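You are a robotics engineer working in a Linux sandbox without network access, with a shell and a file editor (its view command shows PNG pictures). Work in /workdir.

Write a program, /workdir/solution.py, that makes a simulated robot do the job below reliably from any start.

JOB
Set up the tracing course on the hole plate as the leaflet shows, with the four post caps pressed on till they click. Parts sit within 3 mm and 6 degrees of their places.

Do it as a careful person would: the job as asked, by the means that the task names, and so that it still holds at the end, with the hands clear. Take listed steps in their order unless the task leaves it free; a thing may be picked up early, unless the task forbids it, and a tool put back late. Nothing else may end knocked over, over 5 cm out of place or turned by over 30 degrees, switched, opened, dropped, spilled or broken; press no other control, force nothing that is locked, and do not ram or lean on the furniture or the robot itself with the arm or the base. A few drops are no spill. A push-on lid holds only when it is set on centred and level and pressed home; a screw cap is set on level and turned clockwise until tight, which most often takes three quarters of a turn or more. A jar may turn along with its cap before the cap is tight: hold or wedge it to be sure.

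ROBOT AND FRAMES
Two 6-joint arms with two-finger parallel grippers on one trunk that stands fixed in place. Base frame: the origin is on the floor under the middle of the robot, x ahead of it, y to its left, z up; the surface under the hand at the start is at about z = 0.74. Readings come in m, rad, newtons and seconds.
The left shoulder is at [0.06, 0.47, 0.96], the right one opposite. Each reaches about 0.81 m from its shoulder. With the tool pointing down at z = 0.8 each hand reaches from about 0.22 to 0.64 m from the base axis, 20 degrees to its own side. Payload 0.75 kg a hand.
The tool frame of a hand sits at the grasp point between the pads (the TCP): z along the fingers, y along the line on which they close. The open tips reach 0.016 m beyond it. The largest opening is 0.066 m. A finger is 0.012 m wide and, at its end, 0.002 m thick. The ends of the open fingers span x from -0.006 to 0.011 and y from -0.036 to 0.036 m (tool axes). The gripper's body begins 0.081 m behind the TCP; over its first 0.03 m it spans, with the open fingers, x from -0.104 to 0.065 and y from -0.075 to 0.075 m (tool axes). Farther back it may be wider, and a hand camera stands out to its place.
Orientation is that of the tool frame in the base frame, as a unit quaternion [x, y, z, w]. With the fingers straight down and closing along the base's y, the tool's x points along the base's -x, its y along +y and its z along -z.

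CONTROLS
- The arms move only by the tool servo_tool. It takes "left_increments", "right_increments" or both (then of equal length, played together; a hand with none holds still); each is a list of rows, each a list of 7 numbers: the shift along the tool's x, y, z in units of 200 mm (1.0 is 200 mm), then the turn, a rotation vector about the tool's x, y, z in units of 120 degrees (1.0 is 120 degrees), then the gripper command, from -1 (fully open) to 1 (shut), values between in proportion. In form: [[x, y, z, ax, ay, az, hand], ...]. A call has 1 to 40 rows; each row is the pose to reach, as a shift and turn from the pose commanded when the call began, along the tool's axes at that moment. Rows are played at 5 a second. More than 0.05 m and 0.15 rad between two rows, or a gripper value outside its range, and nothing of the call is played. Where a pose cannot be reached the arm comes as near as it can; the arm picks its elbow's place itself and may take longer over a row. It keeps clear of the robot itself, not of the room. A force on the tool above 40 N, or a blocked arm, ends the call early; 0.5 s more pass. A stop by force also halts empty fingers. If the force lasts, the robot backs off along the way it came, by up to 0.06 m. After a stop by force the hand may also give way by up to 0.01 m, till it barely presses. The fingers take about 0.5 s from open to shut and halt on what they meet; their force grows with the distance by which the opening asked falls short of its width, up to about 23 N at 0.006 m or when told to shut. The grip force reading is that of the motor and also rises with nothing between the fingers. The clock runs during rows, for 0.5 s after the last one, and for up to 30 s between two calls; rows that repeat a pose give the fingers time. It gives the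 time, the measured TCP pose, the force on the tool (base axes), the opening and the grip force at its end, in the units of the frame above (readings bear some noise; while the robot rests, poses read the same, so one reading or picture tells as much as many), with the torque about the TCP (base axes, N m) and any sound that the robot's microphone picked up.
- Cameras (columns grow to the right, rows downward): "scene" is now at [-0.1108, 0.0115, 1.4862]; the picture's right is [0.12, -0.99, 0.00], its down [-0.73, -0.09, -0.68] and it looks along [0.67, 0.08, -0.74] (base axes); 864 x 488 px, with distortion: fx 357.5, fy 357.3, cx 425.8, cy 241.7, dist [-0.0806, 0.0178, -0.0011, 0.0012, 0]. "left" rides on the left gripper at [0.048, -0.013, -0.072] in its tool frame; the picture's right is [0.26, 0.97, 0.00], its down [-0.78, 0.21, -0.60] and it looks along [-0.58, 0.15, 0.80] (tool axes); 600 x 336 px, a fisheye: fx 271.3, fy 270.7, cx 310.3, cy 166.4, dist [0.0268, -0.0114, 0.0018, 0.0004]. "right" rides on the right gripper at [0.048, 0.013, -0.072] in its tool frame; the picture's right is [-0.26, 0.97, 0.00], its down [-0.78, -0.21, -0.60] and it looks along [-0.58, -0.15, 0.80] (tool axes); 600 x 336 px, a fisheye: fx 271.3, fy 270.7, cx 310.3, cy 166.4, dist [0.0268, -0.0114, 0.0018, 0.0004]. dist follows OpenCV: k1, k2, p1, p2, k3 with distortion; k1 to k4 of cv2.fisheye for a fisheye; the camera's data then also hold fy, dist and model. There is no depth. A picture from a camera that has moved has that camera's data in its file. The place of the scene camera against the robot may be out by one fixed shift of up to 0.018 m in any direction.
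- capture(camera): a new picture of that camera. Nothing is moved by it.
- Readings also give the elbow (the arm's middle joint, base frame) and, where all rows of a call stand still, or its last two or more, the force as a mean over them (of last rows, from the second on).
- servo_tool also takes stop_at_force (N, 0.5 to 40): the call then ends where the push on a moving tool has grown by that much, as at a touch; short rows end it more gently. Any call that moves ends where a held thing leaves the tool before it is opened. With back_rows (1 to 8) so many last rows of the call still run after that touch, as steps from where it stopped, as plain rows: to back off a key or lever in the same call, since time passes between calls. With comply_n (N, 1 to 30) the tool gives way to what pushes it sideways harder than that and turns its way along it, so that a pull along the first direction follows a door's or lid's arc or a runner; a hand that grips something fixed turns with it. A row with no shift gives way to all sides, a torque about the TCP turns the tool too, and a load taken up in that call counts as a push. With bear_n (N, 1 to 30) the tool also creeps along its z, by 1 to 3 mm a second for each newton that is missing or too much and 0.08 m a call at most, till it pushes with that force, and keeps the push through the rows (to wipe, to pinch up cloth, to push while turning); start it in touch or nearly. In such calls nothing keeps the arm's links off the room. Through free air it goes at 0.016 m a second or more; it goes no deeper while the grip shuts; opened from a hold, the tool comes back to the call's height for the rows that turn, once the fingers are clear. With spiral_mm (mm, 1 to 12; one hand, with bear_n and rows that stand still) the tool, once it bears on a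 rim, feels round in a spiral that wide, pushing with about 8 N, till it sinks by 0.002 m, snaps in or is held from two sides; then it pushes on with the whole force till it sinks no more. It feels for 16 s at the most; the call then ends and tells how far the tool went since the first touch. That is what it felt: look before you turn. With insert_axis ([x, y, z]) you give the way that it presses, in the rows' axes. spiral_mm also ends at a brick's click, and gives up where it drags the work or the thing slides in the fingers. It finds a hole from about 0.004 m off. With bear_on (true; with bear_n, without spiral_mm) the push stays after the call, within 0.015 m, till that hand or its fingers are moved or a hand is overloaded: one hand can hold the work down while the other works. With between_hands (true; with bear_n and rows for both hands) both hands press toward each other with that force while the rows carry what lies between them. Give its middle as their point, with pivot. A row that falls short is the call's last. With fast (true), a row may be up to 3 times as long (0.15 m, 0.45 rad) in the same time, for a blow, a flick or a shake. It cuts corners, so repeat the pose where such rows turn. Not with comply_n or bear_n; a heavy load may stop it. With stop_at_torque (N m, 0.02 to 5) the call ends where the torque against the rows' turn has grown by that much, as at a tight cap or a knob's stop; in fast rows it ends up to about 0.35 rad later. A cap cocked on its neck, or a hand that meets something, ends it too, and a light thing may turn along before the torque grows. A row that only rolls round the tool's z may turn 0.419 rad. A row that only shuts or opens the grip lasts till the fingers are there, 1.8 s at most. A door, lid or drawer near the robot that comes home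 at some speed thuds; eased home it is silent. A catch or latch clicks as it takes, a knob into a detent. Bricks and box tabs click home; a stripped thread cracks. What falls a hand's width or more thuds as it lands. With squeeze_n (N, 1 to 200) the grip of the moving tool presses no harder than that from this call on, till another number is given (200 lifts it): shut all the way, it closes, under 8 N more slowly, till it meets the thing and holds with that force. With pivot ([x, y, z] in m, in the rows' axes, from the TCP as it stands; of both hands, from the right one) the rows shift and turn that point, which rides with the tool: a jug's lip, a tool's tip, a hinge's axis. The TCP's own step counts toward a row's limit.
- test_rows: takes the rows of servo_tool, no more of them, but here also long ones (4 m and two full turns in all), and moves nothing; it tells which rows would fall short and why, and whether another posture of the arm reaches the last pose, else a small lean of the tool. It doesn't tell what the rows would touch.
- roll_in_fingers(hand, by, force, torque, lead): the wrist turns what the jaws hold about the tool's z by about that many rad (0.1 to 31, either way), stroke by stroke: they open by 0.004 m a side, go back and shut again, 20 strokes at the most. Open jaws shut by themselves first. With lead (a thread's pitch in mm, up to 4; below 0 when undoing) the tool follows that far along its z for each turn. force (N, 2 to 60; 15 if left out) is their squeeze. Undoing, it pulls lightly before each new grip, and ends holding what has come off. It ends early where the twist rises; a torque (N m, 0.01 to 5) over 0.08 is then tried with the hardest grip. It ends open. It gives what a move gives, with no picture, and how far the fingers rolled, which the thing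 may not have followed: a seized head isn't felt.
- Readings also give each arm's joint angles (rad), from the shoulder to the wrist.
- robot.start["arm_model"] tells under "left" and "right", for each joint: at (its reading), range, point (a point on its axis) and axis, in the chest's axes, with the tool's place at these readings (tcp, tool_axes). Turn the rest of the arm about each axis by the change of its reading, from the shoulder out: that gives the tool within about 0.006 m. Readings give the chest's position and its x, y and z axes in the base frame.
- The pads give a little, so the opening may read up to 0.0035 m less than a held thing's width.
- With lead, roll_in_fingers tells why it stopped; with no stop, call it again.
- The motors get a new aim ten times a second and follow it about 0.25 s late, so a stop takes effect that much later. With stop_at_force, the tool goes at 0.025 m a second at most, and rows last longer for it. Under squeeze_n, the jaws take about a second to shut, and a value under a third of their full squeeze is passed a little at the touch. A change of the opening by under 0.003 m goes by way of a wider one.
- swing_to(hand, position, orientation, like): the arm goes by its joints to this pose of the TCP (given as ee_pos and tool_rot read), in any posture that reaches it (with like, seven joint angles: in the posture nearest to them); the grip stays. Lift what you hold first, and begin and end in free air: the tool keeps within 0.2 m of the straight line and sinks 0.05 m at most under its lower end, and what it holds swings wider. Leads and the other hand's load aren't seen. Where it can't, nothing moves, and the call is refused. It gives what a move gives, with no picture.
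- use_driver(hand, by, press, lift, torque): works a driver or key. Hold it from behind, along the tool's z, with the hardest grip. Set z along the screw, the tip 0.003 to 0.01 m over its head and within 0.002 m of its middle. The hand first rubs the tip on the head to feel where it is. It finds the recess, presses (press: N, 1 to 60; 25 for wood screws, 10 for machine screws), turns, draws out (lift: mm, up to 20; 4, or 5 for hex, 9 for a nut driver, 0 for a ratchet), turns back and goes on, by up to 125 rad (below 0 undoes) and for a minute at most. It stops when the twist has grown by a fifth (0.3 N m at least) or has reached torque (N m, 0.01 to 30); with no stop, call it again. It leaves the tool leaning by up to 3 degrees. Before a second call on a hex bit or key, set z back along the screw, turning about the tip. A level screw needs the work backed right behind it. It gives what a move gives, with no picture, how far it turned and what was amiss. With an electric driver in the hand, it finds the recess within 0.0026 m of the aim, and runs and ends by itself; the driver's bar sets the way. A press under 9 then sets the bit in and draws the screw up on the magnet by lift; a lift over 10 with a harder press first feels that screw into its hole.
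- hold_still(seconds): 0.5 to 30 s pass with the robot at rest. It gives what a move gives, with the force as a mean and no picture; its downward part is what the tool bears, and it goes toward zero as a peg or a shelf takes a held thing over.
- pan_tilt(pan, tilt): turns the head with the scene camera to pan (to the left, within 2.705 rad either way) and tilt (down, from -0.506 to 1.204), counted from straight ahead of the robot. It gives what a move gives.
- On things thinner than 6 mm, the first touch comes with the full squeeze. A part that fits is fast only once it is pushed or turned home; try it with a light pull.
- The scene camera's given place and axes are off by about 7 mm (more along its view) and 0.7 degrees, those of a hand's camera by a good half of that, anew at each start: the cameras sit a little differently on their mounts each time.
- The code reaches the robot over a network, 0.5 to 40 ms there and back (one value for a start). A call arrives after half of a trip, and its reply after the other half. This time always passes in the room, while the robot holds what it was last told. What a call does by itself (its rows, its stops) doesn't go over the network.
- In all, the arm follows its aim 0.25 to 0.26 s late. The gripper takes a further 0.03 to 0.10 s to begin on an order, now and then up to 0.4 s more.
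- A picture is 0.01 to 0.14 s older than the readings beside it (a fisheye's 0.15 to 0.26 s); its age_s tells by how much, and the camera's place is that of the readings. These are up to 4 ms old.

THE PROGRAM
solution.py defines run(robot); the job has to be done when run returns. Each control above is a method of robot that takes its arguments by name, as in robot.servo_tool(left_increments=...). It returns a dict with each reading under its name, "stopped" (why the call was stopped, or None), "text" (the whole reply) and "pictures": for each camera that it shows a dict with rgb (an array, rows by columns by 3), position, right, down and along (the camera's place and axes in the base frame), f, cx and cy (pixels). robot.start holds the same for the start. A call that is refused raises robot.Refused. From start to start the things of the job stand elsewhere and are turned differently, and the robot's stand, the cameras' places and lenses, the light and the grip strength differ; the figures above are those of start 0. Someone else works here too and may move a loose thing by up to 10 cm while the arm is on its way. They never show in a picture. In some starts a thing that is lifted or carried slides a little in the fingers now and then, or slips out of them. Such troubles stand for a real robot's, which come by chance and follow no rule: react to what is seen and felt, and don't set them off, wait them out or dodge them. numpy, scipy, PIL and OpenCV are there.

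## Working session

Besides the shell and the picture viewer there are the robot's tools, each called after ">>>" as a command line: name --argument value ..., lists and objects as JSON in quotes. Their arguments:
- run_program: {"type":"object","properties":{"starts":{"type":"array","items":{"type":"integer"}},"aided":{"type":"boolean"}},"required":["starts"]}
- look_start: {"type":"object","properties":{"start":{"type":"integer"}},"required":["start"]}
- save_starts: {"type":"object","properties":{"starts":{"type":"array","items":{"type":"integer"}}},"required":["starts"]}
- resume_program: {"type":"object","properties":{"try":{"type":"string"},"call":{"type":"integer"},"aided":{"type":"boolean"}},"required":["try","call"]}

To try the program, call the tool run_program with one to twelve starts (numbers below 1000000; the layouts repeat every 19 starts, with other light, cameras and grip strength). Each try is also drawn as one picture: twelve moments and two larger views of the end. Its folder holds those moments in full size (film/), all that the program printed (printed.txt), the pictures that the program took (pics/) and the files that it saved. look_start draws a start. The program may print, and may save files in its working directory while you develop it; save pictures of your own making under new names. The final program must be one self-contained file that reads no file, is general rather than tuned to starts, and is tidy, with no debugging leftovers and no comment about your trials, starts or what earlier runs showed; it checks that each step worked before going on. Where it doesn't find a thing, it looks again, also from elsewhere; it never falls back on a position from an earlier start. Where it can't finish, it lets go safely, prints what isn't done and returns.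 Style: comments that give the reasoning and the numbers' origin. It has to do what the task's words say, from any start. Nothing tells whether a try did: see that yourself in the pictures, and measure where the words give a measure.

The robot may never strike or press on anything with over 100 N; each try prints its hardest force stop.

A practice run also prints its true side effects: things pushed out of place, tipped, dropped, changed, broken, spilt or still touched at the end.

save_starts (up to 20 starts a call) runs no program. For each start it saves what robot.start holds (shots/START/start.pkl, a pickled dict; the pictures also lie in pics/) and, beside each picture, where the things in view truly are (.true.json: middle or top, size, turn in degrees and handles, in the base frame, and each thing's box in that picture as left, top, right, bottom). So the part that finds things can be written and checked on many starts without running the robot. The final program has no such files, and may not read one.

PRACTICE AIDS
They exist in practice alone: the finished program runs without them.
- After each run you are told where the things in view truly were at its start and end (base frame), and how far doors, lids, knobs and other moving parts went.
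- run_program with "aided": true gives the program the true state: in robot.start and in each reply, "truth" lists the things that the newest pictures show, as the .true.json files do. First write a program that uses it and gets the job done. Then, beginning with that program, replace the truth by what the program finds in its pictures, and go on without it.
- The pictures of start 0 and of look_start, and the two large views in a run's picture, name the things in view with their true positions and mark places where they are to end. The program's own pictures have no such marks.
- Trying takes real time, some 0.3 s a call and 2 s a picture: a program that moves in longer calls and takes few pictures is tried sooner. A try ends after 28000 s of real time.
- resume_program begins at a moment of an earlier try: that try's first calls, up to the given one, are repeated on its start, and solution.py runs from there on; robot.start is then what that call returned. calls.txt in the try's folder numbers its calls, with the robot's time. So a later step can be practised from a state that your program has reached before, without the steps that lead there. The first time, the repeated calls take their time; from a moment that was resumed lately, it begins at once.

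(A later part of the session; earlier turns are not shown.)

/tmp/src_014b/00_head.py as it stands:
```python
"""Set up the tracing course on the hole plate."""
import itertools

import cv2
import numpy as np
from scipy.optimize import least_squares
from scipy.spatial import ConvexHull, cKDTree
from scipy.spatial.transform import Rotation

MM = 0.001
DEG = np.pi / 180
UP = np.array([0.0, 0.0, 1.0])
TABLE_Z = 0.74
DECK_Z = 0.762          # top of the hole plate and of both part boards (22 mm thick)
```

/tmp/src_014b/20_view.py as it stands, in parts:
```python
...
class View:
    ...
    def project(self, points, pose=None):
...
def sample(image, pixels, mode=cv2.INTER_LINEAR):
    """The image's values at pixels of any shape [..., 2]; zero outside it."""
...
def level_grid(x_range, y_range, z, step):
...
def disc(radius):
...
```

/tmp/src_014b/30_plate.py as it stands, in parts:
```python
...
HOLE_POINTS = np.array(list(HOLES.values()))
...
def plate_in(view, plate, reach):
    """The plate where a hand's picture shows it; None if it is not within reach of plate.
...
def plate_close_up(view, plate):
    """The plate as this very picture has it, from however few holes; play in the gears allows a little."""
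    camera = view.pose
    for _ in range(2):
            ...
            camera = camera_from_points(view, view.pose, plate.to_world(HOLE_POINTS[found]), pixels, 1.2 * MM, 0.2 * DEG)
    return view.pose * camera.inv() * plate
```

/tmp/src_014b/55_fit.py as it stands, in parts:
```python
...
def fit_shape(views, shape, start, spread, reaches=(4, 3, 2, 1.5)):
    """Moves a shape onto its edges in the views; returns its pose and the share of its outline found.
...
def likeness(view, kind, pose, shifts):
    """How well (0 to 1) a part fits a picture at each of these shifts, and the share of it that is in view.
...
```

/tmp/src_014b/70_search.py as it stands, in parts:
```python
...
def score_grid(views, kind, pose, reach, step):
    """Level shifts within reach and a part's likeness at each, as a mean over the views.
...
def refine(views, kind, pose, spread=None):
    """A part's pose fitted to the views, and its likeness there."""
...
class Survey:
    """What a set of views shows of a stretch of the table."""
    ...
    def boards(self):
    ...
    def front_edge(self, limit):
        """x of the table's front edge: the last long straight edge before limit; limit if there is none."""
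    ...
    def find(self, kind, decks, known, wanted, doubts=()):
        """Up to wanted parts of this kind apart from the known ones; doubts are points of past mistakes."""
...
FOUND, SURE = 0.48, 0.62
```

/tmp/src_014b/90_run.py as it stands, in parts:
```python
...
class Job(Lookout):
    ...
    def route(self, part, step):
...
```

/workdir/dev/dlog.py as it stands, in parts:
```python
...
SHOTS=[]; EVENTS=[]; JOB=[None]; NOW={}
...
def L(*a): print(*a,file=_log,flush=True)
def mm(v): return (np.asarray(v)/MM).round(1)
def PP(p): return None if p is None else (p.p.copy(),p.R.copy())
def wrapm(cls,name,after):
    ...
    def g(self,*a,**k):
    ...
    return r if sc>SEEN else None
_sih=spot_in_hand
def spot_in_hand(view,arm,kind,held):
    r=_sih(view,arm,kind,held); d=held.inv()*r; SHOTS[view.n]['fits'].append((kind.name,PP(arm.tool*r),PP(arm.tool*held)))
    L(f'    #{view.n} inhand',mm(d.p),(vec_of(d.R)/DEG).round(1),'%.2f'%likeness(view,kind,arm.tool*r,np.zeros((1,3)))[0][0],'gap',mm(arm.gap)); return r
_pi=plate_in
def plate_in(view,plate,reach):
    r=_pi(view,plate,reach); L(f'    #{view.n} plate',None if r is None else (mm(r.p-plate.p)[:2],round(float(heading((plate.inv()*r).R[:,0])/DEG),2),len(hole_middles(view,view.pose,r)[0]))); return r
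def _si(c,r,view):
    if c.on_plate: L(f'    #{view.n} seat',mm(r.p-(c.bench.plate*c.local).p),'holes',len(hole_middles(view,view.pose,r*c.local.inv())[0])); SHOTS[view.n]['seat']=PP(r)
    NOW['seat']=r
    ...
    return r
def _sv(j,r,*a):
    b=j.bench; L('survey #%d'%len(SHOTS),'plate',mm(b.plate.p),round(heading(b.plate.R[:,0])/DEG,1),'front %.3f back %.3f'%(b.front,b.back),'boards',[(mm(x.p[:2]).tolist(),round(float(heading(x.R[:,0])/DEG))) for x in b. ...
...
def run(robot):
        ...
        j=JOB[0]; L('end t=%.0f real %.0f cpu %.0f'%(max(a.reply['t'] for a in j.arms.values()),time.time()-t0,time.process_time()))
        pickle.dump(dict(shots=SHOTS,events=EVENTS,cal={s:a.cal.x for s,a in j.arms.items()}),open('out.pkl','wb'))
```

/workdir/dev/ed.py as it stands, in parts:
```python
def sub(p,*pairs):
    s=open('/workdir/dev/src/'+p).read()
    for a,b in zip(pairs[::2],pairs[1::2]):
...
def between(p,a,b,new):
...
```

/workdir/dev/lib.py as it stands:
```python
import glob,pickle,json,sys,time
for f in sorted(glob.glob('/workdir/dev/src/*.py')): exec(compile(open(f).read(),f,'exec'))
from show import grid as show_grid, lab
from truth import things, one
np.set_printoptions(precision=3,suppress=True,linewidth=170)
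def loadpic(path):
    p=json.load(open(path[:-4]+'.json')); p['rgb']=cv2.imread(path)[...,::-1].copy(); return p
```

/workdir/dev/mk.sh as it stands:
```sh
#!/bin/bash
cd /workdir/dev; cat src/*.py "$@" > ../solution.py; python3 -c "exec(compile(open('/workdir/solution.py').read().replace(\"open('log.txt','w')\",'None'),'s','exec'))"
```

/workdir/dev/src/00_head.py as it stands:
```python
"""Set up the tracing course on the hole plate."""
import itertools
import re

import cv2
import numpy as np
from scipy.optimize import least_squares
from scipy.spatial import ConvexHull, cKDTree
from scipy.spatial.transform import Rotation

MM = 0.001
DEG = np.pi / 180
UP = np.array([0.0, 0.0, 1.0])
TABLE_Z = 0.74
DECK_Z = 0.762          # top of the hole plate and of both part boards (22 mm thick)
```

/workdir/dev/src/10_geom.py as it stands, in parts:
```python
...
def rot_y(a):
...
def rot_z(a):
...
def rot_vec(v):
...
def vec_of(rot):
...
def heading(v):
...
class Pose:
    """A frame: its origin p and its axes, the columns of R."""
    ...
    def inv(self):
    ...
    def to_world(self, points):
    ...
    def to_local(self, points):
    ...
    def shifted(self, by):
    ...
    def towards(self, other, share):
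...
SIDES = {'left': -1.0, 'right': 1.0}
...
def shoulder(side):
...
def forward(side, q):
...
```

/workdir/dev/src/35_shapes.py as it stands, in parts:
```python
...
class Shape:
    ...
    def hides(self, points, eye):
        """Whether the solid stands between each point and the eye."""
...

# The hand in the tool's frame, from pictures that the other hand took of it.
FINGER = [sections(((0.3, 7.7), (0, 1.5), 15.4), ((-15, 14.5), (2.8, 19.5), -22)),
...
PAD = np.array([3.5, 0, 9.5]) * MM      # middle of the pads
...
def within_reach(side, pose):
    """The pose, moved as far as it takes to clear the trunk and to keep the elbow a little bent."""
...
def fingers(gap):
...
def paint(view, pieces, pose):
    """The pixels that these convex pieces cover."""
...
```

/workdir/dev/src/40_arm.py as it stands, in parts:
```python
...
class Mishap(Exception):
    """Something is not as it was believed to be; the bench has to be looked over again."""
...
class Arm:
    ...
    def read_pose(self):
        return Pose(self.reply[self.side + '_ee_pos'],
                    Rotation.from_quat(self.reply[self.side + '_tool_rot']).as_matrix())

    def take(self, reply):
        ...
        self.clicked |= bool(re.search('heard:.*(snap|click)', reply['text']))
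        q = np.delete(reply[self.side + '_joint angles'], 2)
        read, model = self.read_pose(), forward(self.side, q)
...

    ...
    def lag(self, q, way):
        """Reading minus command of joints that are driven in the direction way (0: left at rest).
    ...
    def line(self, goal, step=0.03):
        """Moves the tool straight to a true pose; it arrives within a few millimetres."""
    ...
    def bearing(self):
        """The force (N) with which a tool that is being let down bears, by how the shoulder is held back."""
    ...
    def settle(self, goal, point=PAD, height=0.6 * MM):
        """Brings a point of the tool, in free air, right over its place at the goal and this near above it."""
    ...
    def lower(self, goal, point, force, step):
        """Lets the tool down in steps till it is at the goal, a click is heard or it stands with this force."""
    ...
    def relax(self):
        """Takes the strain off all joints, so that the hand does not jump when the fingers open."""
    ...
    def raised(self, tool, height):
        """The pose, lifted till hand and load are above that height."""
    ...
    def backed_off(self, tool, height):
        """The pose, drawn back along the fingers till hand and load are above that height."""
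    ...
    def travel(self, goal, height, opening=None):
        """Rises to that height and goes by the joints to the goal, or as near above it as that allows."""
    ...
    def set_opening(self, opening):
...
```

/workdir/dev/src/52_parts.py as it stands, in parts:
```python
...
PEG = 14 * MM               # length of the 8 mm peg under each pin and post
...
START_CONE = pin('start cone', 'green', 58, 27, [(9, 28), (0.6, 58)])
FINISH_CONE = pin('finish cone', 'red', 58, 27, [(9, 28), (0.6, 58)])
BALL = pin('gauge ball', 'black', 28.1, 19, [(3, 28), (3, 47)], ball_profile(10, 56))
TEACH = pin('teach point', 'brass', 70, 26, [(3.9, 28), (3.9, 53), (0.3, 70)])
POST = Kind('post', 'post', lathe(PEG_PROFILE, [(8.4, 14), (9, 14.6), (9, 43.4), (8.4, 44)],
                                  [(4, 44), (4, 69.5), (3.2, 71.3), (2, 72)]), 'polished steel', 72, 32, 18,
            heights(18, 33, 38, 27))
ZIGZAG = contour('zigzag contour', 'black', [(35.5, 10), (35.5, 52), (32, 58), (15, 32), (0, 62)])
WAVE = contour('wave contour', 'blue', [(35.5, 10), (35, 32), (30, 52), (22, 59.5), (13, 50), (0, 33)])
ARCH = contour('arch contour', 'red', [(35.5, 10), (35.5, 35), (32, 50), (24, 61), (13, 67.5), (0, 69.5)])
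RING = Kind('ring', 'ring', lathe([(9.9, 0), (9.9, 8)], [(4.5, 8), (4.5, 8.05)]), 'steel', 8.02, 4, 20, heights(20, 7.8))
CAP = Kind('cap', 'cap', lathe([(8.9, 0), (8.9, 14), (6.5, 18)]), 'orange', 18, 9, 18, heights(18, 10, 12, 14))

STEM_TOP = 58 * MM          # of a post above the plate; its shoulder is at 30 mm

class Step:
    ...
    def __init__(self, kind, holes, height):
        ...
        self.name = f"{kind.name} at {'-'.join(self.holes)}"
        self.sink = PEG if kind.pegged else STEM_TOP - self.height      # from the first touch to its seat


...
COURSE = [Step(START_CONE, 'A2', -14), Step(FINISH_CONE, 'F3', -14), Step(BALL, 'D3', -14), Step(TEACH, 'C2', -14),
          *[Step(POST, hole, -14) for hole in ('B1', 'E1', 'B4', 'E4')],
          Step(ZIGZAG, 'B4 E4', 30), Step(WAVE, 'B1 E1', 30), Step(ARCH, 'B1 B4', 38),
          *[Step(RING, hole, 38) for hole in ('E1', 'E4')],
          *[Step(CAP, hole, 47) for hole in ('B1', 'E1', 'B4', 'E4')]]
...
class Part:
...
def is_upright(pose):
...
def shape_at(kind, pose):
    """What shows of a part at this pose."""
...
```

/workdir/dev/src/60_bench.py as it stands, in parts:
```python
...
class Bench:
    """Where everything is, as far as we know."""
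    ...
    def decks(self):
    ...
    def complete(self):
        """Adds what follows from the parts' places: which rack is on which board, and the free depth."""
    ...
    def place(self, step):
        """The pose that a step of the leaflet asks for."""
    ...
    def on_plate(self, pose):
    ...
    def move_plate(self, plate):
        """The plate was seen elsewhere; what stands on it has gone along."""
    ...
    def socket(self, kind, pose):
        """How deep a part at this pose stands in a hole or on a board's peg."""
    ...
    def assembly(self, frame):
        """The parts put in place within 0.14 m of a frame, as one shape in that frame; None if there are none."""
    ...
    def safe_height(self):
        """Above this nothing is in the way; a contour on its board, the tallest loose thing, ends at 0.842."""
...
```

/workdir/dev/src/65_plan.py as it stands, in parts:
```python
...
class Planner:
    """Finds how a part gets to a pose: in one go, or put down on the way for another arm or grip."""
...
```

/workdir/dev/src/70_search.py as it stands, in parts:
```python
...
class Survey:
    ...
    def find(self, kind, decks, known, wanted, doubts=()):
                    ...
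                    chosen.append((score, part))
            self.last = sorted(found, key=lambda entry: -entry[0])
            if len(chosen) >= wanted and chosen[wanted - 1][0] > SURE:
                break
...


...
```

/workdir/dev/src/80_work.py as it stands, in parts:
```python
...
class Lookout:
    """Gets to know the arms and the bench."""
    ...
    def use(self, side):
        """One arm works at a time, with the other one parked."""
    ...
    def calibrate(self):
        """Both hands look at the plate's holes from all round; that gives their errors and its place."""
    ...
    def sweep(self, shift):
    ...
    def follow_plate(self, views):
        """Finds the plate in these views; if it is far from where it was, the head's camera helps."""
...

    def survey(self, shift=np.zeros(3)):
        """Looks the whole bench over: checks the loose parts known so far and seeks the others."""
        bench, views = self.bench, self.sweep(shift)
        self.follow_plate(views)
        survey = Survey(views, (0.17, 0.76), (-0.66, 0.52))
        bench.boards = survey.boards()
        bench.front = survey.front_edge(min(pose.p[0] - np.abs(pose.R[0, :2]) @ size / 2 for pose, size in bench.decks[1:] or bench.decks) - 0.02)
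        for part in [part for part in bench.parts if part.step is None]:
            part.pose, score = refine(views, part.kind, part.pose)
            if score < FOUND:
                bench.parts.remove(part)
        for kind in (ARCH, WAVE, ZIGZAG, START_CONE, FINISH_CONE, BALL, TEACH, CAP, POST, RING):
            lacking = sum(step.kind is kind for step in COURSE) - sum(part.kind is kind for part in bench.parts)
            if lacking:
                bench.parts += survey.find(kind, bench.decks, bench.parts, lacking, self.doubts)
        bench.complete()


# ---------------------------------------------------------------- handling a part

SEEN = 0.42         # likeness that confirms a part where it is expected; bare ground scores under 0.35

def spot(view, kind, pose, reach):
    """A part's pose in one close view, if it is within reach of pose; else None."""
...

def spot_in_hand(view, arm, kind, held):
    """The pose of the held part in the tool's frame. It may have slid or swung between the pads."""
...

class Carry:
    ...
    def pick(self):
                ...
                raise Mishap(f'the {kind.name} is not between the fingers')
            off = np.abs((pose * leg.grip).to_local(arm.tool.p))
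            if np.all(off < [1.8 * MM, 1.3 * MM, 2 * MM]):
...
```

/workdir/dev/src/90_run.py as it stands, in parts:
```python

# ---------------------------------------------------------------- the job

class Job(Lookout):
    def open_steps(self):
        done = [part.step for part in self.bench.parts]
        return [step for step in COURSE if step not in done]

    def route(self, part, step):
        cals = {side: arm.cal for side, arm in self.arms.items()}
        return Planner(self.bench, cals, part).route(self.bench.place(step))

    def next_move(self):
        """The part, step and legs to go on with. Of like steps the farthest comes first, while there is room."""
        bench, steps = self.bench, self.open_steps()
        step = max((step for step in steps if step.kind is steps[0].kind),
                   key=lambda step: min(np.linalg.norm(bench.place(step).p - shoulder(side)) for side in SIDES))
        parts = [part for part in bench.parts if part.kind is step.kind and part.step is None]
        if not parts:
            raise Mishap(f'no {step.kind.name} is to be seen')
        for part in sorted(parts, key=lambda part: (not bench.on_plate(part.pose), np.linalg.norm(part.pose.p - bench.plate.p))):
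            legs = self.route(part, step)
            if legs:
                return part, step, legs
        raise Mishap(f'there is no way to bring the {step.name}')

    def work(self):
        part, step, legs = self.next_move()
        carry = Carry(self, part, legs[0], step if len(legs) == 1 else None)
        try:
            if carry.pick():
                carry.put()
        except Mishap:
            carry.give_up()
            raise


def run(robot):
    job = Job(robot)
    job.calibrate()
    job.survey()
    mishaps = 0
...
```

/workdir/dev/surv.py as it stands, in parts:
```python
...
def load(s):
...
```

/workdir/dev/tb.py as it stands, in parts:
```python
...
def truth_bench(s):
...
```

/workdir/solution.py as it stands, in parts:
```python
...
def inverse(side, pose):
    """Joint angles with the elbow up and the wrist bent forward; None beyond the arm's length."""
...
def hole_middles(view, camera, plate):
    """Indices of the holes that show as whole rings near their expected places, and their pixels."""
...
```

```bash
cd /workdir/dev; cat > /tmp/e2.py <<'EOF'
import sys; sys.path.insert(0,'/workdir/dev')
from ed import *
sub('00_head.py','from scipy.optimize','from scipy.ndimage import gaussian_filter\nfrom scipy.optimize')
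sub('52_parts.py','''        self.sink = PEG if kind.pegged else STEM_TOP - self.height      # from the first touch to its seat
''','')
sub('70_search.py','''            self.last = sorted(found, key=lambda entry: -entry[0])
''','')
between('80_work.py','    def survey(self','# ---------------------------------------------------------------- handling','''    def survey(self, shift=np.zeros(3)):
        """Looks the whole bench over: checks the loose parts known so far and seeks the others."""
        bench, views = self.bench, self.sweep(shift)
        self.follow_plate(views)
        survey = Survey(views, (0.17, 0.76), (-0.66, 0.52))
        bench.boards = survey.boards()
        nearest = min(pose.p[0] - np.abs(pose.R[0, :2]) @ size / 2 for pose, size in bench.decks[1:] or bench.decks)
        bench.front = survey.front_edge(nearest - 0.02)
        for part in [part for part in bench.parts if part.step is None]:
            part.pose, score = refine(views, part.kind, part.pose)
            if score < FOUND:
                bench.parts.remove(part)
        for kind in (ARCH, WAVE, ZIGZAG, START_CONE, FINISH_CONE, BALL, TEACH, CAP, POST, RING):
            lacking = sum(step.kind is kind for step in COURSE) - sum(part.kind is kind for part in bench.parts)
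            if lacking:
                bench.parts += survey.find(kind, bench.decks, bench.parts, lacking, self.doubts)
        bench.complete()
        return survey


''')
between('80_work.py','def spot_in_hand','','''def spot_in_hand(view, tool, kind, grip, held):
    """The pose of the held part in the tool's frame. It may have slid along the pads or swung between them.

    A cap or a ring is too squat to show a swing, and a wire leaves a contour some play in all ways.
    """
    squat, best = kind.height < 0.02, (-np.inf, held)
    slides = level_grid((-7 * MM, 7.5 * MM), (-10 * MM, 10.5 * MM), 0, 1 * MM).reshape(-1, 3)[:, [0, 2, 1]]
    for swing in np.array([0] if squat else [0, 4, -4, 8, -8, 13, -13]) * DEG:
        swung = Pose(PAD, rot_y(swing)) * Pose(-PAD) * held
        scores = likeness(view, kind, tool * swung, slides @ tool.R.T)[0]
        scores -= 0.02 * np.linalg.norm(slides, axis=1) / (2 * MM) + 0.025 * np.sqrt(abs(swing) / (4 * DEG))
        if scores.max() > best[0]:
            best = (scores.max(), swung.shifted(slides[scores.argmax()]))
    spread = np.array([1.5 * MM, 1.5 * MM, 1.2 * MM, 1.2 * DEG, (1 if squat else 3) * DEG, 1.2 * DEG * (kind.family == 'contour')])
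    if grip.width < kind.width / 2:
        spread *= [1.5, 2, 1, 2, 1, 2]
    return tool.inv() * fit_shape([view], kind.shape, tool * best[1], spread, (6, 4, 3, 2, 1.5))[0]


def levelled(pose):
    return Pose(pose.p, rot_z(heading(pose.R[:, 0])))


class Carry:
    """One leg of a part's way: picking it up, carrying it and putting it down."""

    def __init__(self, lookout, part, leg, step=None):
        self.bench, self.height, self.doubts = lookout.bench, lookout.height, lookout.doubts
        self.part, self.kind, self.leg, self.grip, self.step = part, part.kind, leg, leg.grip, step
        self.arm = lookout.use(leg.side)
        self.arm.clicked = False
        self.held = None            # the part's pose in the tool's frame
        self.aloft = False          # whether the part would fall if the fingers opened
        self.lens = None            # any view from this hand, to work out what others would show
        self.on_plate = self.bench.on_plate(leg.target)
        self.local = self.bench.plate.inv() * leg.target
        self.neighbours = self.bench.assembly(leg.target) if self.on_plate else None
        self.sink = self.bench.socket(self.kind, leg.target)        # from the first touch to the seat

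    def approach(self):
        """Puts the open fingers round the part; False if it has shifted enough to call for a new plan."""
        arm, leg, kind, grip = self.arm, self.leg, self.kind, self.grip.pose
        arm.travel(arm.backed_off(leg.source * grip, self.height), self.height, leg.openings[0])
        self.lens = arm.look()
        pose = spot(self.lens, kind, leg.source, 0.01)
        if pose is None:
            self.doubts.append(self.part.middle)
            self.bench.parts.remove(self.part)
            raise Mishap(f'the {kind.name} is not where it was')
        self.part.pose = pose
        if np.linalg.norm(pose.p - leg.source.p) > 6 * MM:
            return False
        arm.travel(pose * grip, self.height)
        for _ in range(4):
            arm.settle(pose * grip)
            pose = spot(arm.look(), kind, pose, 4 * MM)
            if pose is None:
                break
            self.part.pose = pose
            off = np.abs((pose * grip).to_world(PAD) - arm.tool.to_world(PAD)) if False else np.abs((pose * grip).to_local(arm.tool.to_world(PAD)) - PAD)
            if np.all(off < [1.8 * MM, 1.3 * MM, 1.8 * MM]):
                return True
        raise Mishap(f'the {kind.name} is not between the fingers')

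    def take(self):
        """Closes the fingers; that centres the part between the pads and squares it to them."""
        arm, grip = self.arm, self.grip
        held = arm.tool.inv() * self.part.pose
        axes = rot_y(heading((held.R @ grip.pose.R)[[2, 0], 2])) @ grip.pose.R.T
        self.held = Pose(held.to_world(grip.pad) * [1, 0, 1] - axes @ grip.pad, axes)
        arm.set_opening(0)
        if not self.is_firm():
            raise Mishap(f'the fingers did not take the {self.kind.name}')

    def is_firm(self):
        """The pads give, so the opening reads up to 3.5 mm less than the part's width."""
        return max(self.grip.width - 5 * MM, EMPTY) < self.arm.gap < self.grip.width + 2 * MM

    def aim(self, seat, above=0.0):
        return seat.shifted(above * UP) * self.held.inv()

    def look(self):
        """Sees how the part sits in the hand; returns the view, with the part masked out."""
        arm = self.arm
        view = arm.look()
        if not self.is_firm():
            raise Mishap(f'the {self.kind.name} has slipped from the grip')
        self.held = spot_in_hand(view, arm.tool, self.kind, self.grip, self.held)
        arm.load = self.held.to_world(self.kind.skin)
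        view.free[cv2.dilate(paint(view, self.kind.shape.pieces, arm.tool * self.held), disc(2)) > 0] = 0
        if np.linalg.norm(vec_of(self.held.R @ self.grip.pose.R)) > 15 * DEG:
            raise Mishap(f'the {self.kind.name} has swung in the grip')
        return view

    def by_neighbours(self, view, seat):
        """The seat as the parts already in place round it show it; None if they do not.

        A right fit finds over 0.4 of their outline, a wrong one under 0.3.
        """
        if self.neighbours is not None:
            spread = np.array([1.2 * MM, 1.2 * MM, 0.8 * MM, 0.2 * DEG, 0.2 * DEG, 0.3 * DEG])
            seat, found = fit_shape([view], self.neighbours, seat, spread, (5, 3, 2, 1.5))
            if found > 0.38:
                return seat
        return None

    def seat_in(self, view):
        """The seat by a close view, in which the plate's holes and parts show up the arm's last errors."""
        if not self.on_plate:
            return self.leg.target
        plate, holes = plate_close_up(view, self.bench.plate)
        seat = plate * self.local
        return levelled(seat.towards(self.by_neighbours(view, seat) or seat, 1 / (1 + holes ** 2 / 5)))

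    def overviews(self, tool, part=None):
        """Safe poses near a tool pose; first those that show most holes of the plate, and the part if given."""
        arm, bench, lens = self.arm, self.bench, self.lens
        hand = paint(lens, fingers(arm.gap), lens.pose * arm.cal.mount.inv())
        if self.held is not None:
            hand |= paint(lens, self.kind.shape.pieces, lens.pose * arm.cal.mount.inv() * self.held)
        clear = np.uint8(cv2.dilate(hand, disc(10)) == 0)
        clear[:10] = 0
        holes = bench.plate.to_world(HOLE_POINTS)
        others = [other for other in bench.parts if bench.on_plate(other.pose) and other is not self.part]
        level = rot_z(heading(tool.R[:, 1]))
        ranked = []
        for across, back, rise in itertools.product((0, -0.04, 0.04), (0, -0.03, 0.03, 0.06), (0, 0.04)):
            pose = arm.backed_off(tool, bench.safe_height() + rise).shifted(level @ [across, back, 0])
            camera = within_reach(arm.side, pose) * arm.cal.mount
            seen = sample(clear, lens.project(holes, camera), cv2.INTER_NEAREST) > 0
            for other in others:
                seen &= ~other.kind.shape.hides(other.pose.to_local(holes), other.pose.to_local(camera.p))
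            merit = min(seen.sum(), 7) - 25 * np.linalg.norm([across, back, rise])
            if part is not None:
                skin = part.pose.to_world(part.kind.skin)
                merit += 12 * sample(clear, lens.project(skin, camera), cv2.INTER_NEAREST).mean()
            ranked.append((merit, pose))
        return [pose for _, pose in sorted(ranked, key=lambda entry: -entry[0])]

    def check_plate(self):
        """Makes sure from a safe height that the plate is still there, and follows small shifts of it."""
        bench, seat = self.bench, self.leg.target
        for tool in self.overviews(self.aim(seat))[:3]:
            self.arm.travel(tool, self.height)
            view = self.look()
            plate = plate_in(view, bench.plate, 0.025)
            if plate is None and self.by_neighbours(view, seat):
                return
            if plate is not None and np.linalg.norm((plate * self.local).p - seat.p) < 0.02:
                return bench.move_plate(plate)
        raise Mishap('the hole plate is not where it was')

    def bring(self):
        """Lifts the part and carries it to just above its seat; returns that seat."""
        arm, seat = self.arm, self.leg.target
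        self.aloft, arm.load = True, self.held.to_world(self.kind.skin)
        arm.line(arm.tool.shifted(0.024 * UP), 0.008)
        if self.on_plate:
            self.check_plate()
            seat = self.bench.plate * self.local
        arm.travel(self.aim(seat), self.height)
        arm.settle(self.aim(seat, self.sink + 0.011), self.held.p, 3 * MM)
        return self.seat_in(self.look())

    def thread(self, seat, sink, looking):
        """Gets a peg into its hole or a part onto its stems; returns the seat as it was felt.

        The plate slides under a few newtons, so the part is never dragged over it: it is let down
        gently, and if it does not sink in it is lifted and tried at the likeliest place that is left.
        The chamfers catch a miss of about 1.5 mm, and the seat is known about that well.
        """
        arm, is_bar = self.arm, self.kind.family == 'contour'
        ends = np.outer([-1, 1] if is_bar else [0], [HOLE_SPAN, 0, 0])
        span = np.arange(-15, 16) * 0.3 * MM
        # The errors that the seat may have: along x, along y, and a twist that moves a bar's ends apart in y.
        x, y, twist = np.meshgrid(span, span, span if is_bar else [0], indexing='ij')
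        chance = np.exp(-((x ** 2 + y ** 2) / (1.2 * MM) ** 2 + (twist / (0.8 * MM)) ** 2) / 2)
        for _ in range(10):
            best = np.unravel_index(gaussian_filter(chance, 3).argmax(), chance.shape)
            trial = seat * Pose([x[best], y[best], 0], rot_z(twist[best] / HOLE_SPAN))
            arm.settle(self.aim(trial, sink + 3 * MM), self.held.p, 1.5 * MM)
            arm.lower(self.aim(trial, sink - 6 * MM), self.held.p, 4, 5 * MM)
            if is_bar:          # with one end on a stem's tip it swings in the fingers
                self.look()
            pose = seat.inv() * arm.tool * self.held
            if arm.clicked or pose.to_world(ends)[:, 2].max() < sink - 3 * MM:
                return seat * levelled(Pose(pose.p * [1, 1, 0], pose.R))
            for end, got in zip(ends[:, 0], pose.to_world(ends)):
                miss = np.hypot(x + end - got[0], y + twist * end / HOLE_SPAN - got[1])
                catches = 0.05 + 0.85 * np.exp(-(miss / (1.5 * MM)) ** 4)
                chance *= catches if got[2] < sink - 3 * MM else 1 - catches
            arm.line(self.aim(trial, sink + 0.012), 6 * MM)
            view = self.look()
            seat = self.seat_in(view) if looking else seat
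        raise Mishap(f'the {self.kind.name} does not go in')

    def press(self, seat):
        """Lowers the part till it rests on its seat. A cap is pressed on till it is heard to click."""
        if self.kind is CAP and self.step:
            self.arm.lower(self.aim(seat, -8 * MM), self.held.p, 20, 4 * MM)
            if self.arm.clicked:
                self.part.pose, self.part.step = self.bench.place(self.step), self.step
        else:
            self.arm.lower(self.aim(seat, -2.5 * MM), self.held.p, 4, 6 * MM)
        self.aloft = False

    def let_go(self, opening):
        arm = self.arm
        if arm.opening == 0:
            arm.relax()
            arm.set_opening(opening)
        arm.load, self.held = arm.load[:0], None
        arm.line(arm.tool.shifted(0.03 * UP), 0.01)

    def inspect(self, tool):
        """Looks at the part that was put down from this pose of the tool; True if it is on its seat."""
        arm, kind, bench = self.arm, self.kind, self.bench
        arm.travel(self.overviews(tool, self.part)[0], bench.safe_height())
        view = arm.look()
        if self.on_plate:
            bench.move_plate(plate_in(view, bench.plate, 0.015) or bench.plate)
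        seat = self.seat_in(view)
        if not self.sink:
            pose = spot(view, kind, seat, 8 * MM)
            self.part.pose = pose or seat
            return pose is not None
        # In a hole or on stems it can only be too high, or lean a little.
        heights = np.arange(-2, self.sink / MM + 4) * MM
        pose = seat.shifted(heights[np.argmax(likeness(view, kind, seat, np.outer(heights, UP))[0] - 4 * np.abs(heights))] * UP)
        spread = np.array([0.5 * MM, 0.5 * MM, 2 * MM, 0.7 * DEG, 0.7 * DEG, 0])
        pose = fit_shape([view], shape_at(kind, pose), pose, spread, (3, 2, 1.5))[0]
        self.part.pose = (bench.plate * self.local) * (seat.inv() * pose)
        score = score_grid([view], kind, pose, 0.6 * MM, 0.6 * MM)[1].max()
        return score > SEEN - 0.07 and np.linalg.norm(pose.p - seat.p) < 2.5 * MM

    def run(self):
        if not self.approach():
            return
        self.take()
        part, seat = self.part, self.leg.target
        off = part.pose.p - seat.p
        if self.step and is_upright(part.pose) and np.hypot(*off[:2]) < 3 * MM and off[2] < self.sink / 2:
            # It is in already and only has to be pressed home; a pull on a cap would draw out its post.
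            seat = levelled(part.pose.shifted(-off[2] * UP))
        else:
            seat = self.bring()
            if self.sink:
                seat = self.thread(seat, self.sink, True)
            else:
                self.arm.settle(self.aim(seat, 4 * MM), self.held.p, 1.5 * MM)
        self.aloft, part.pose = False, seat
        self.press(seat)
        tool = self.arm.tool
        self.let_go(self.leg.openings[1])
        seated = self.inspect(tool)
        if self.step and (part.step if self.kind is CAP else seated):
            part.pose, part.step = self.bench.place(self.step), self.step
        elif self.step or not seated:
            raise Mishap(f'the {self.kind.name} is not home')

    def put_back(self):
        """Sets the part down by touch where it came from; one that has slipped may hang much lower."""
        arm, home = self.arm, self.part.pose
        sink, slack = self.bench.socket(self.kind, home), 0 if self.is_firm() else 0.065
        arm.travel(self.aim(home), self.height + slack)
        if sink and not slack:
            arm.settle(self.aim(home, sink + 0.011), self.held.p, 3 * MM)
            home = self.thread(home, sink, False)
        else:
            arm.settle(self.aim(home, slack + 0.015), self.held.p, 3 * MM)
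        arm.lower(self.aim(home, -2.5 * MM), self.held.p, 3, 6 * MM)

    def give_up(self):
        """After a mishap: what is still held is put back, and the hand is lifted clear."""
        arm = self.arm
        try:
            if self.aloft:
                arm.set_opening(0)
                if arm.gap > EMPTY:
                    self.put_back()
        finally:
            self.let_go(max(*self.leg.openings, self.kind.width + 9 * MM))
            arm.line(arm.raised(arm.tool, self.height), 0.015)
''')
sub('80_work.py','''            off = np.abs((pose * grip).to_world(PAD) - arm.tool.to_world(PAD)) if False else np.abs(''','''            off = np.abs(''',
'''SEEN = 0.42 ''','''EMPTY = 0.8 * MM    # shut on nothing, the fingers read less than this
SEEN = 0.42 ''','''        else:
            self.arm.lower(self.aim(seat, -2.5 * MM), self.held.p, 4, 6 * MM)
        self.aloft = False
''','''        else:
            self.arm.lower(self.aim(seat, -2.5 * MM), self.held.p, 4, 6 * MM)
''')
sub('52_parts.py','''STEM_TOP = 58 * MM ''','''HOLE_SPAN = 60 * MM         # from a contour's middle to each of its holes
STEM_TOP = 58 * MM ''')
sub('30_plate.py','''    """The plate as this very picture has it, from however few holes; play in the gears allows a little."""''',
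'''    """The plate as this very picture has it, and by how many holes; play in the gears allows a little."""''',
'return view.pose * camera.inv() * plate\n','return view.pose * camera.inv() * plate, len(found)\n')
open('/workdir/dev/src/90_run.py','w').write('''

# ---------------------------------------------------------------- the job

class Job(Lookout):
    def __init__(self, robot):
        super().__init__(robot)
        self.failed = []            # (kind, leg) of what went wrong; the planner shies away from the like

    def open_steps(self):
        done = [part.step for part in self.bench.parts] if self.bench else []
        return [step for step in COURSE if step not in done]

    def next_move(self):
        """The part, step and legs to go on with. Of like steps the farthest comes first, while there is room."""
        bench, steps = self.bench, self.open_steps()
        kind = steps[0].kind
        steps = sorted((step for step in steps if step.kind is kind),
                       key=lambda step: -min(np.linalg.norm(bench.place(step).p - shoulder(side)) for side in SIDES))
        parts = [part for part in bench.parts if part.kind is kind and part.step is None]
        if not parts:
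            raise Mishap(f'no {kind.name} is to be seen')
        parts.sort(key=lambda part: (not bench.on_plate(part.pose), np.linalg.norm(part.pose.p - bench.plate.p)))
        # One that is at its place already, though not home, stays there.
        pairs = [(part, step) for step in steps for part in parts
                 if np.linalg.norm((part.pose.p - bench.place(step).p)[:2]) < 0.012]
        cals = {side: arm.cal for side, arm in self.arms.items()}
        for part, step in pairs + [(part, steps[0]) for part in parts]:
            legs = Planner(bench, cals, part, [leg for what, leg in self.failed if what is kind]).route(bench.place(step))
            if legs:
                return part, step, legs
        raise Mishap(f'there is no way to bring the {steps[0].name}')

    def work(self):
        """Takes one part one leg further."""
        part, step, legs = self.next_move()
        carry = Carry(self, part, legs[0], step if len(legs) == 1 else None)
        try:
            carry.run()
        except Exception:
            self.failed.append((part.kind, legs[0]))
            carry.give_up()
            raise

    def review(self):
        """A last look: a part that is missing from its place and lies elsewhere has to be put in again."""
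        bench, survey = self.bench, self.survey()
        for part in [part for part in bench.parts if part.kind is not POST]:        # the caps vouch for the posts
            if refine(survey.views, part.kind, part.pose, np.repeat([1 * MM, 0], 3))[1] < SEEN:
                others = [other for other in bench.parts if other is not part]
                for stray in survey.find(part.kind, bench.decks, others, 1, self.doubts):
                    if np.linalg.norm((stray.middle - part.middle)[:2]) > 0.02:
                        part.pose, part.step = stray.pose, None
                        raise Mishap(f'the {part.kind.name} has left its place')


def run(robot):
    job = Job(robot)
    # After each mishap the bench is looked over anew, each time from slightly different places.
    shifts = itertools.cycle(np.array([(0, 0, 0), (0.03, 0.05, -0.03), (-0.03, -0.05, -0.03), (0.02, -0.1, 0.02)]))
    futile = 0                      # mishaps since the last step that was done
    for shift in itertools.islice(shifts, 25):
        left = len(job.open_steps())
        try:
            job.use(None)
            if job.bench is None:
                job.calibrate()
            job.survey(shift)
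            for _ in range(4 * len(COURSE)):
                if job.open_steps():
                    job.work()
            job.review()
            break
        except Exception as trouble:
            print('Looking again:', trouble)
        futile = futile + 1 if len(job.open_steps()) >= left else 0
        if futile == 6:
            break
    try:
        job.use(None)
    except (Mishap, robot.Refused) as trouble:
        print('The hands are not parked:', trouble)
    left = [step.name for step in job.open_steps()]
    print('Not done: ' + ', '.join(left) if left else 'The course is set up.')
''')
EOF
python3 /tmp/e2.py; grep -h "MISHAP" /workdir/runs/01[2-4]_*/log.txt | sed 's/[0-9]\+/N/g' | sort | uniq -c | sort -rn | cut -c1-150
```

```text
      5 !! MISHAP there is no way to bring the wave contour at BN-EN
      5 !! MISHAP the start cone is not in the grip
      5 !! MISHAP the cap is not on its seat
      4 !! MISHAP the hole plate is not where it was
      3 !! MISHAP the cap does not go in
      2 !! MISHAP the wave contour does not go in
      2 !! MISHAP the post is not where it was
      1 !! MISHAP there is no way to bring the ring at EN
      1 !! MISHAP the wave contour is not in the grip
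      1 !! MISHAP the left arm was stopped: stopped in row N (left hand): the held thing left the tool; the commanded pose is now the measured one
      1 !! MISHAP the cap is not between the fingers
```

```bash
cd /workdir/dev; python3 - <<'EOF'
s=open('dlog.py').read()
a=s.index('_sih=spot_in_hand'); b=s.index('_pi=plate_in')
s=s[:a]+'''_sih=spot_in_hand
def spot_in_hand(view,tool,kind,grip,held):
    r=_sih(view,tool,kind,grip,held); d=held.inv()*r; SHOTS[view.n]['fits'].append((kind.name,PP(tool*r),PP(tool*held)))
    L(f'    #{view.n} inhand',mm(d.p),(vec_of(d.R)/DEG).round(1),'%.2f'%likeness(view,kind,tool*r,np.zeros((1,3)))[0][0],'gap',mm(NOW['c'].arm.gap)); return r
'''+s[b:]
a=s.index('def _si(c'); b=s.index('def _sv(')
s=s[:a]+'''def _bn(c,r,view,seat): NOW['nb']=None if r is None else mm(r.p-seat.p)
wrapm(Carry,'by_neighbours',_bn)
def _si(c,r,view):
    if c.on_plate: L(f'    #{view.n} seat',mm(r.p-(c.bench.plate*c.local).p),'holes',len(hole_middles(view,view.pose,r*c.local.inv())[0]),'nb',NOW.get('nb')); SHOTS[view.n]['seat']=PP(r)
    NOW['seat']=r
wrapm(Carry,'seat_in',_si)
TR=[]; NUDGES=[]
def _nd(a,r,goal,point,drop,force=0.0):
    m=a.miss(goal,point); TR.append('%.1f,%.1f,%.1f|%.0f'%(*(-m[:3]/MM),a.bearing()))
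    NUDGES.append((a.side,sys._getframe(2).f_code.co_name,a.q,inverse(a.side,a.commanded),a.way.copy(),m,drop,force,a.reply[a.side+'_contact_force']))
wrapm(Arm,'nudge',_nd)
def _lw(a,r,goal,point,force,step):
    who=sys._getframe(2).f_code.co_name; c=NOW['c']; P=a.tool*c.held; S=NOW.get('seat',c.leg.target); G=goal*c.held
    L(f'      {who} aim',S.R.T@mm(G.p-S.p),'got',S.R.T@mm(P.p-S.p),'sink',mm(c.sink),'rot',(vec_of(S.R.T@P.R)/DEG).round(1),'F',np.array(a.reply[a.side+'_contact_force']).round().astype(int),' '.join(TR)); TR.clear()
wrapm(Arm,'lower',_lw)
def _st(a,r,goal,point=PAD,height=0):
    e=a.miss(goal,point)
    if len(TR)>4 or np.hypot(*e[:2])>0.6*MM or e[2]>1.2*MM or np.linalg.norm(e[3:])>1.5*DEG: L('      settle rot',-e[3:]/DEG,' '.join(TR))
    TR.clear()
wrapm(Arm,'settle',_st)
def _ci(c,r,lookout,part,leg,step=None):
    NOW['c']=c; NOW.pop('seat',None); a=c.arm; q=lambda P:(inverse(leg.side,P*leg.grip.pose)/DEG).round().astype(int)
    L(f"t={a.reply['t']:.0f} {step.name if step else 'stage '+part.kind.name} {leg.side} tilt {leg.grip.tilt/DEG:.0f} pad",mm(leg.grip.pad),'cost %.1f'%(leg.cost-LEG_COST),'from',mm(leg.source.p).round().astype(int),'to',mm(leg.target.p).round().astype(int),'q',q(leg.source),q(leg.target),'open',mm(leg.openings))
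wrapm(Carry,'__init__',_ci)
_fs=fit_shape
def fit_shape(views,shape,start,*a,**k):
    r=_fs(views,shape,start,*a,**k)
    if sys._getframe(1).f_code.co_name=='inspect':
        c=NOW['c']; v=views[0]; SHOTS[v.n]['fits'].append((c.kind.name,PP(r[0]),PP(NOW['seat'])))
        L(f'    #{v.n} check',mm(r[0].p-NOW['seat'].p),(vec_of(r[0].R@NOW['seat'].R.T)/DEG).round(1),'%.2f'%score_grid([v],c.kind,r[0],0.6*MM,0.6*MM)[1].max())
    return r
_rf=refine
def refine(views,kind,pose,spread=None):
    r=_rf(views,kind,pose,spread)
    if sys._getframe(1).f_code.co_name=='review': L('    review',kind.name,'%.2f'%r[1])
    return r
_print=print
def print(*a,**k):
    if a and a[0]=='Looking again:' and not isinstance(a[1],Mishap): L(traceback.format_exc())
    _print(*a,**k)
'''+s[b:]
s=s.replace("dict(shots=SHOTS,events=EVENTS,","dict(shots=SHOTS,events=EVENTS,nudges=NUDGES,")
open('dlog.py','w').write(s)
EOF
./mk.sh dlog.py; python3 -m pyflakes ../solution.py 2>&1 | head
```

```text
python3.13: No module named pyflakes
```

```bash
cd /workdir/dev; cat > mock.py <<'EOF'
# kinematic smoke test of the whole program (no vision, no contacts)
import sys,pickle,os,random
os.chdir('/tmp'); sys.path.insert(0,'/workdir/dev')
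from tb import truth_bench,loadpic
import tb,glob
G={}; exec(compile(''.join(open(f).read() for f in sorted(glob.glob('/workdir/dev/src/*.py'))),'sol','exec'),G)
globals().update({k:v for k,v in G.items() if not k.startswith('__')})
S=int(sys.argv[1]); FAIL=float(sys.argv[2]) if len(sys.argv)>2 else 0
start=pickle.load(open(f'/workdir/shots/{S}/start.pkl','rb'))
class R:
    class Refused(Exception): pass
    def __init__(s):
        s.start=start; s.t=0; s.c={k:Pose(start[k+'_ee_pos'],Rotation.from_quat(start[k+'_tool_rot']).as_matrix()) for k in SIDES}; s.g={k:0.066 for k in SIDES}; s.n=0
    def rep(s,text=''):
        r=dict(t=s.t,stopped=None,text=text); s.n+=1
        for k in SIDES:
            q=inverse(k,s.c[k]); a=G['JOB'][0].arms[k]; q=q+a.lag(q,a.way); p=forward(k,q); c=G['NOW'].get('c')
            r.update({k+'_ee_pos':p.p,k+'_tool_rot':Rotation.from_matrix(p.R).as_quat(),k+'_joint angles':np.insert(q,2,0),k+'_opening':s.g[k] if s.g[k]>0 else c.grip.width-0.001,k+'_contact_force':[0,0,0]})
            if c and c.kind is CAP and c.held and c.arm.side==k and c.step and np.linalg.norm((p*c.held).p-c.leg.target.p)<0.003: r['text']='heard: snap'
        return r
    def servo_tool(s,**k):
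        (n,rows),=k.items(); side=n.split('_')[0]; base=s.c[side]; assert len(rows)<=40
        for r in rows:
            r=np.array(r); new=base*Pose(r[:3]*0.2,rot_vec(r[3:6]*120*DEG)); d=s.c[side].inv()*new
            assert np.linalg.norm(d.p)<=0.05 and np.linalg.norm(vec_of(d.R))<=0.15
            s.c[side]=new; s.g[side]=(1-r[6])*0.033
        s.t+=0.5+0.2*len(rows); return s.rep()
    def swing_to(s,hand,position,orientation,like): s.c[hand]=Pose(position,Rotation.from_quat(orientation).as_matrix()); s.t+=2; return s.rep()
    def hold_still(s,seconds): s.t+=seconds; return s.rep()
    def capture(s,camera): return dict(pictures={camera:start['pictures'][camera]})
    def pan_tilt(s,**k): return s.rep()
G['spot']=lambda v,k,p,r:p
G['spot_in_hand']=lambda v,t,k,g,h:h
G['plate_in']=lambda v,p,r:None if random.random()<FAIL else p
G['plate_close_up']=lambda v,p:(p,3)
G['fit_shape']=lambda v,s,p,*a,**k:(p,0.2 if FAIL else 0.5)
G['likeness']=lambda v,k,p,sh:(np.full(len(sh),0.7),np.ones(len(sh)))
def cal(j):
    b=truth_bench(S); j.bench=Bench(Pose(b.plate.p,b.plate.R)); j.bench.boards=[Pose(x.p,x.R) for x in b.boards]; j.bench.front=b.front
    K={k.name:k for k in (START_CONE,FINISH_CONE,BALL,TEACH,ZIGZAG,WAVE,ARCH,POST,RING,CAP)}
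    j.bench.parts=[Part(K[p.kind.name],Pose(p.pose.p,p.pose.R)) for p in b.parts]; j.bench.complete()
Lookout.calibrate=cal
Lookout.survey=lambda j,shift=np.zeros(3): Survey(j.sweep(shift),(0.17,0.76),(-0.66,0.52))
exec(compile(open('/workdir/dev/dlog.py').read(),'dlog','exec'),G)
r=R(); G['run'](r); print('calls',r.n,'t',r.t)
EOF
time python3 mock.py 3 0.45; grep -c . /tmp/log.txt; grep -A12 Traceback /tmp/log.txt | head -40; sed -n 4,22p /tmp/log.txt | cut -c1-200
```

```text
Looking again: the hole plate is not where it was
Looking again: the hole plate is not where it was
The course is set up.
calls 666 t 793.1000000000008
939
right [0. 0. 0. 0. 0. 0.] [0. 0. 0.] [0. 0. 0. 0. 0. 0.]
      >> 7.1 ['']
      >> 7.6 ['']
      >> 9.3 ['']
      >> 9.8 ['']
      >> 11.5 ['']
      >> 12.0 ['']
      >> 14.5 ['']
      >> 15.0 ['']
      >> 16.9 ['']
      >> 17.4 ['']
      >> 19.1 ['']
      >> 19.6 ['']
      >> 21.7 ['']
      >> 22.2 ['']
      >> 23.7 ['']
      >> 24.2 ['']
      >> 28.9 ['']
      >> 30.9 ['']
real	0m29.988s
user	0m26.586s
sys	0m3.591s
```

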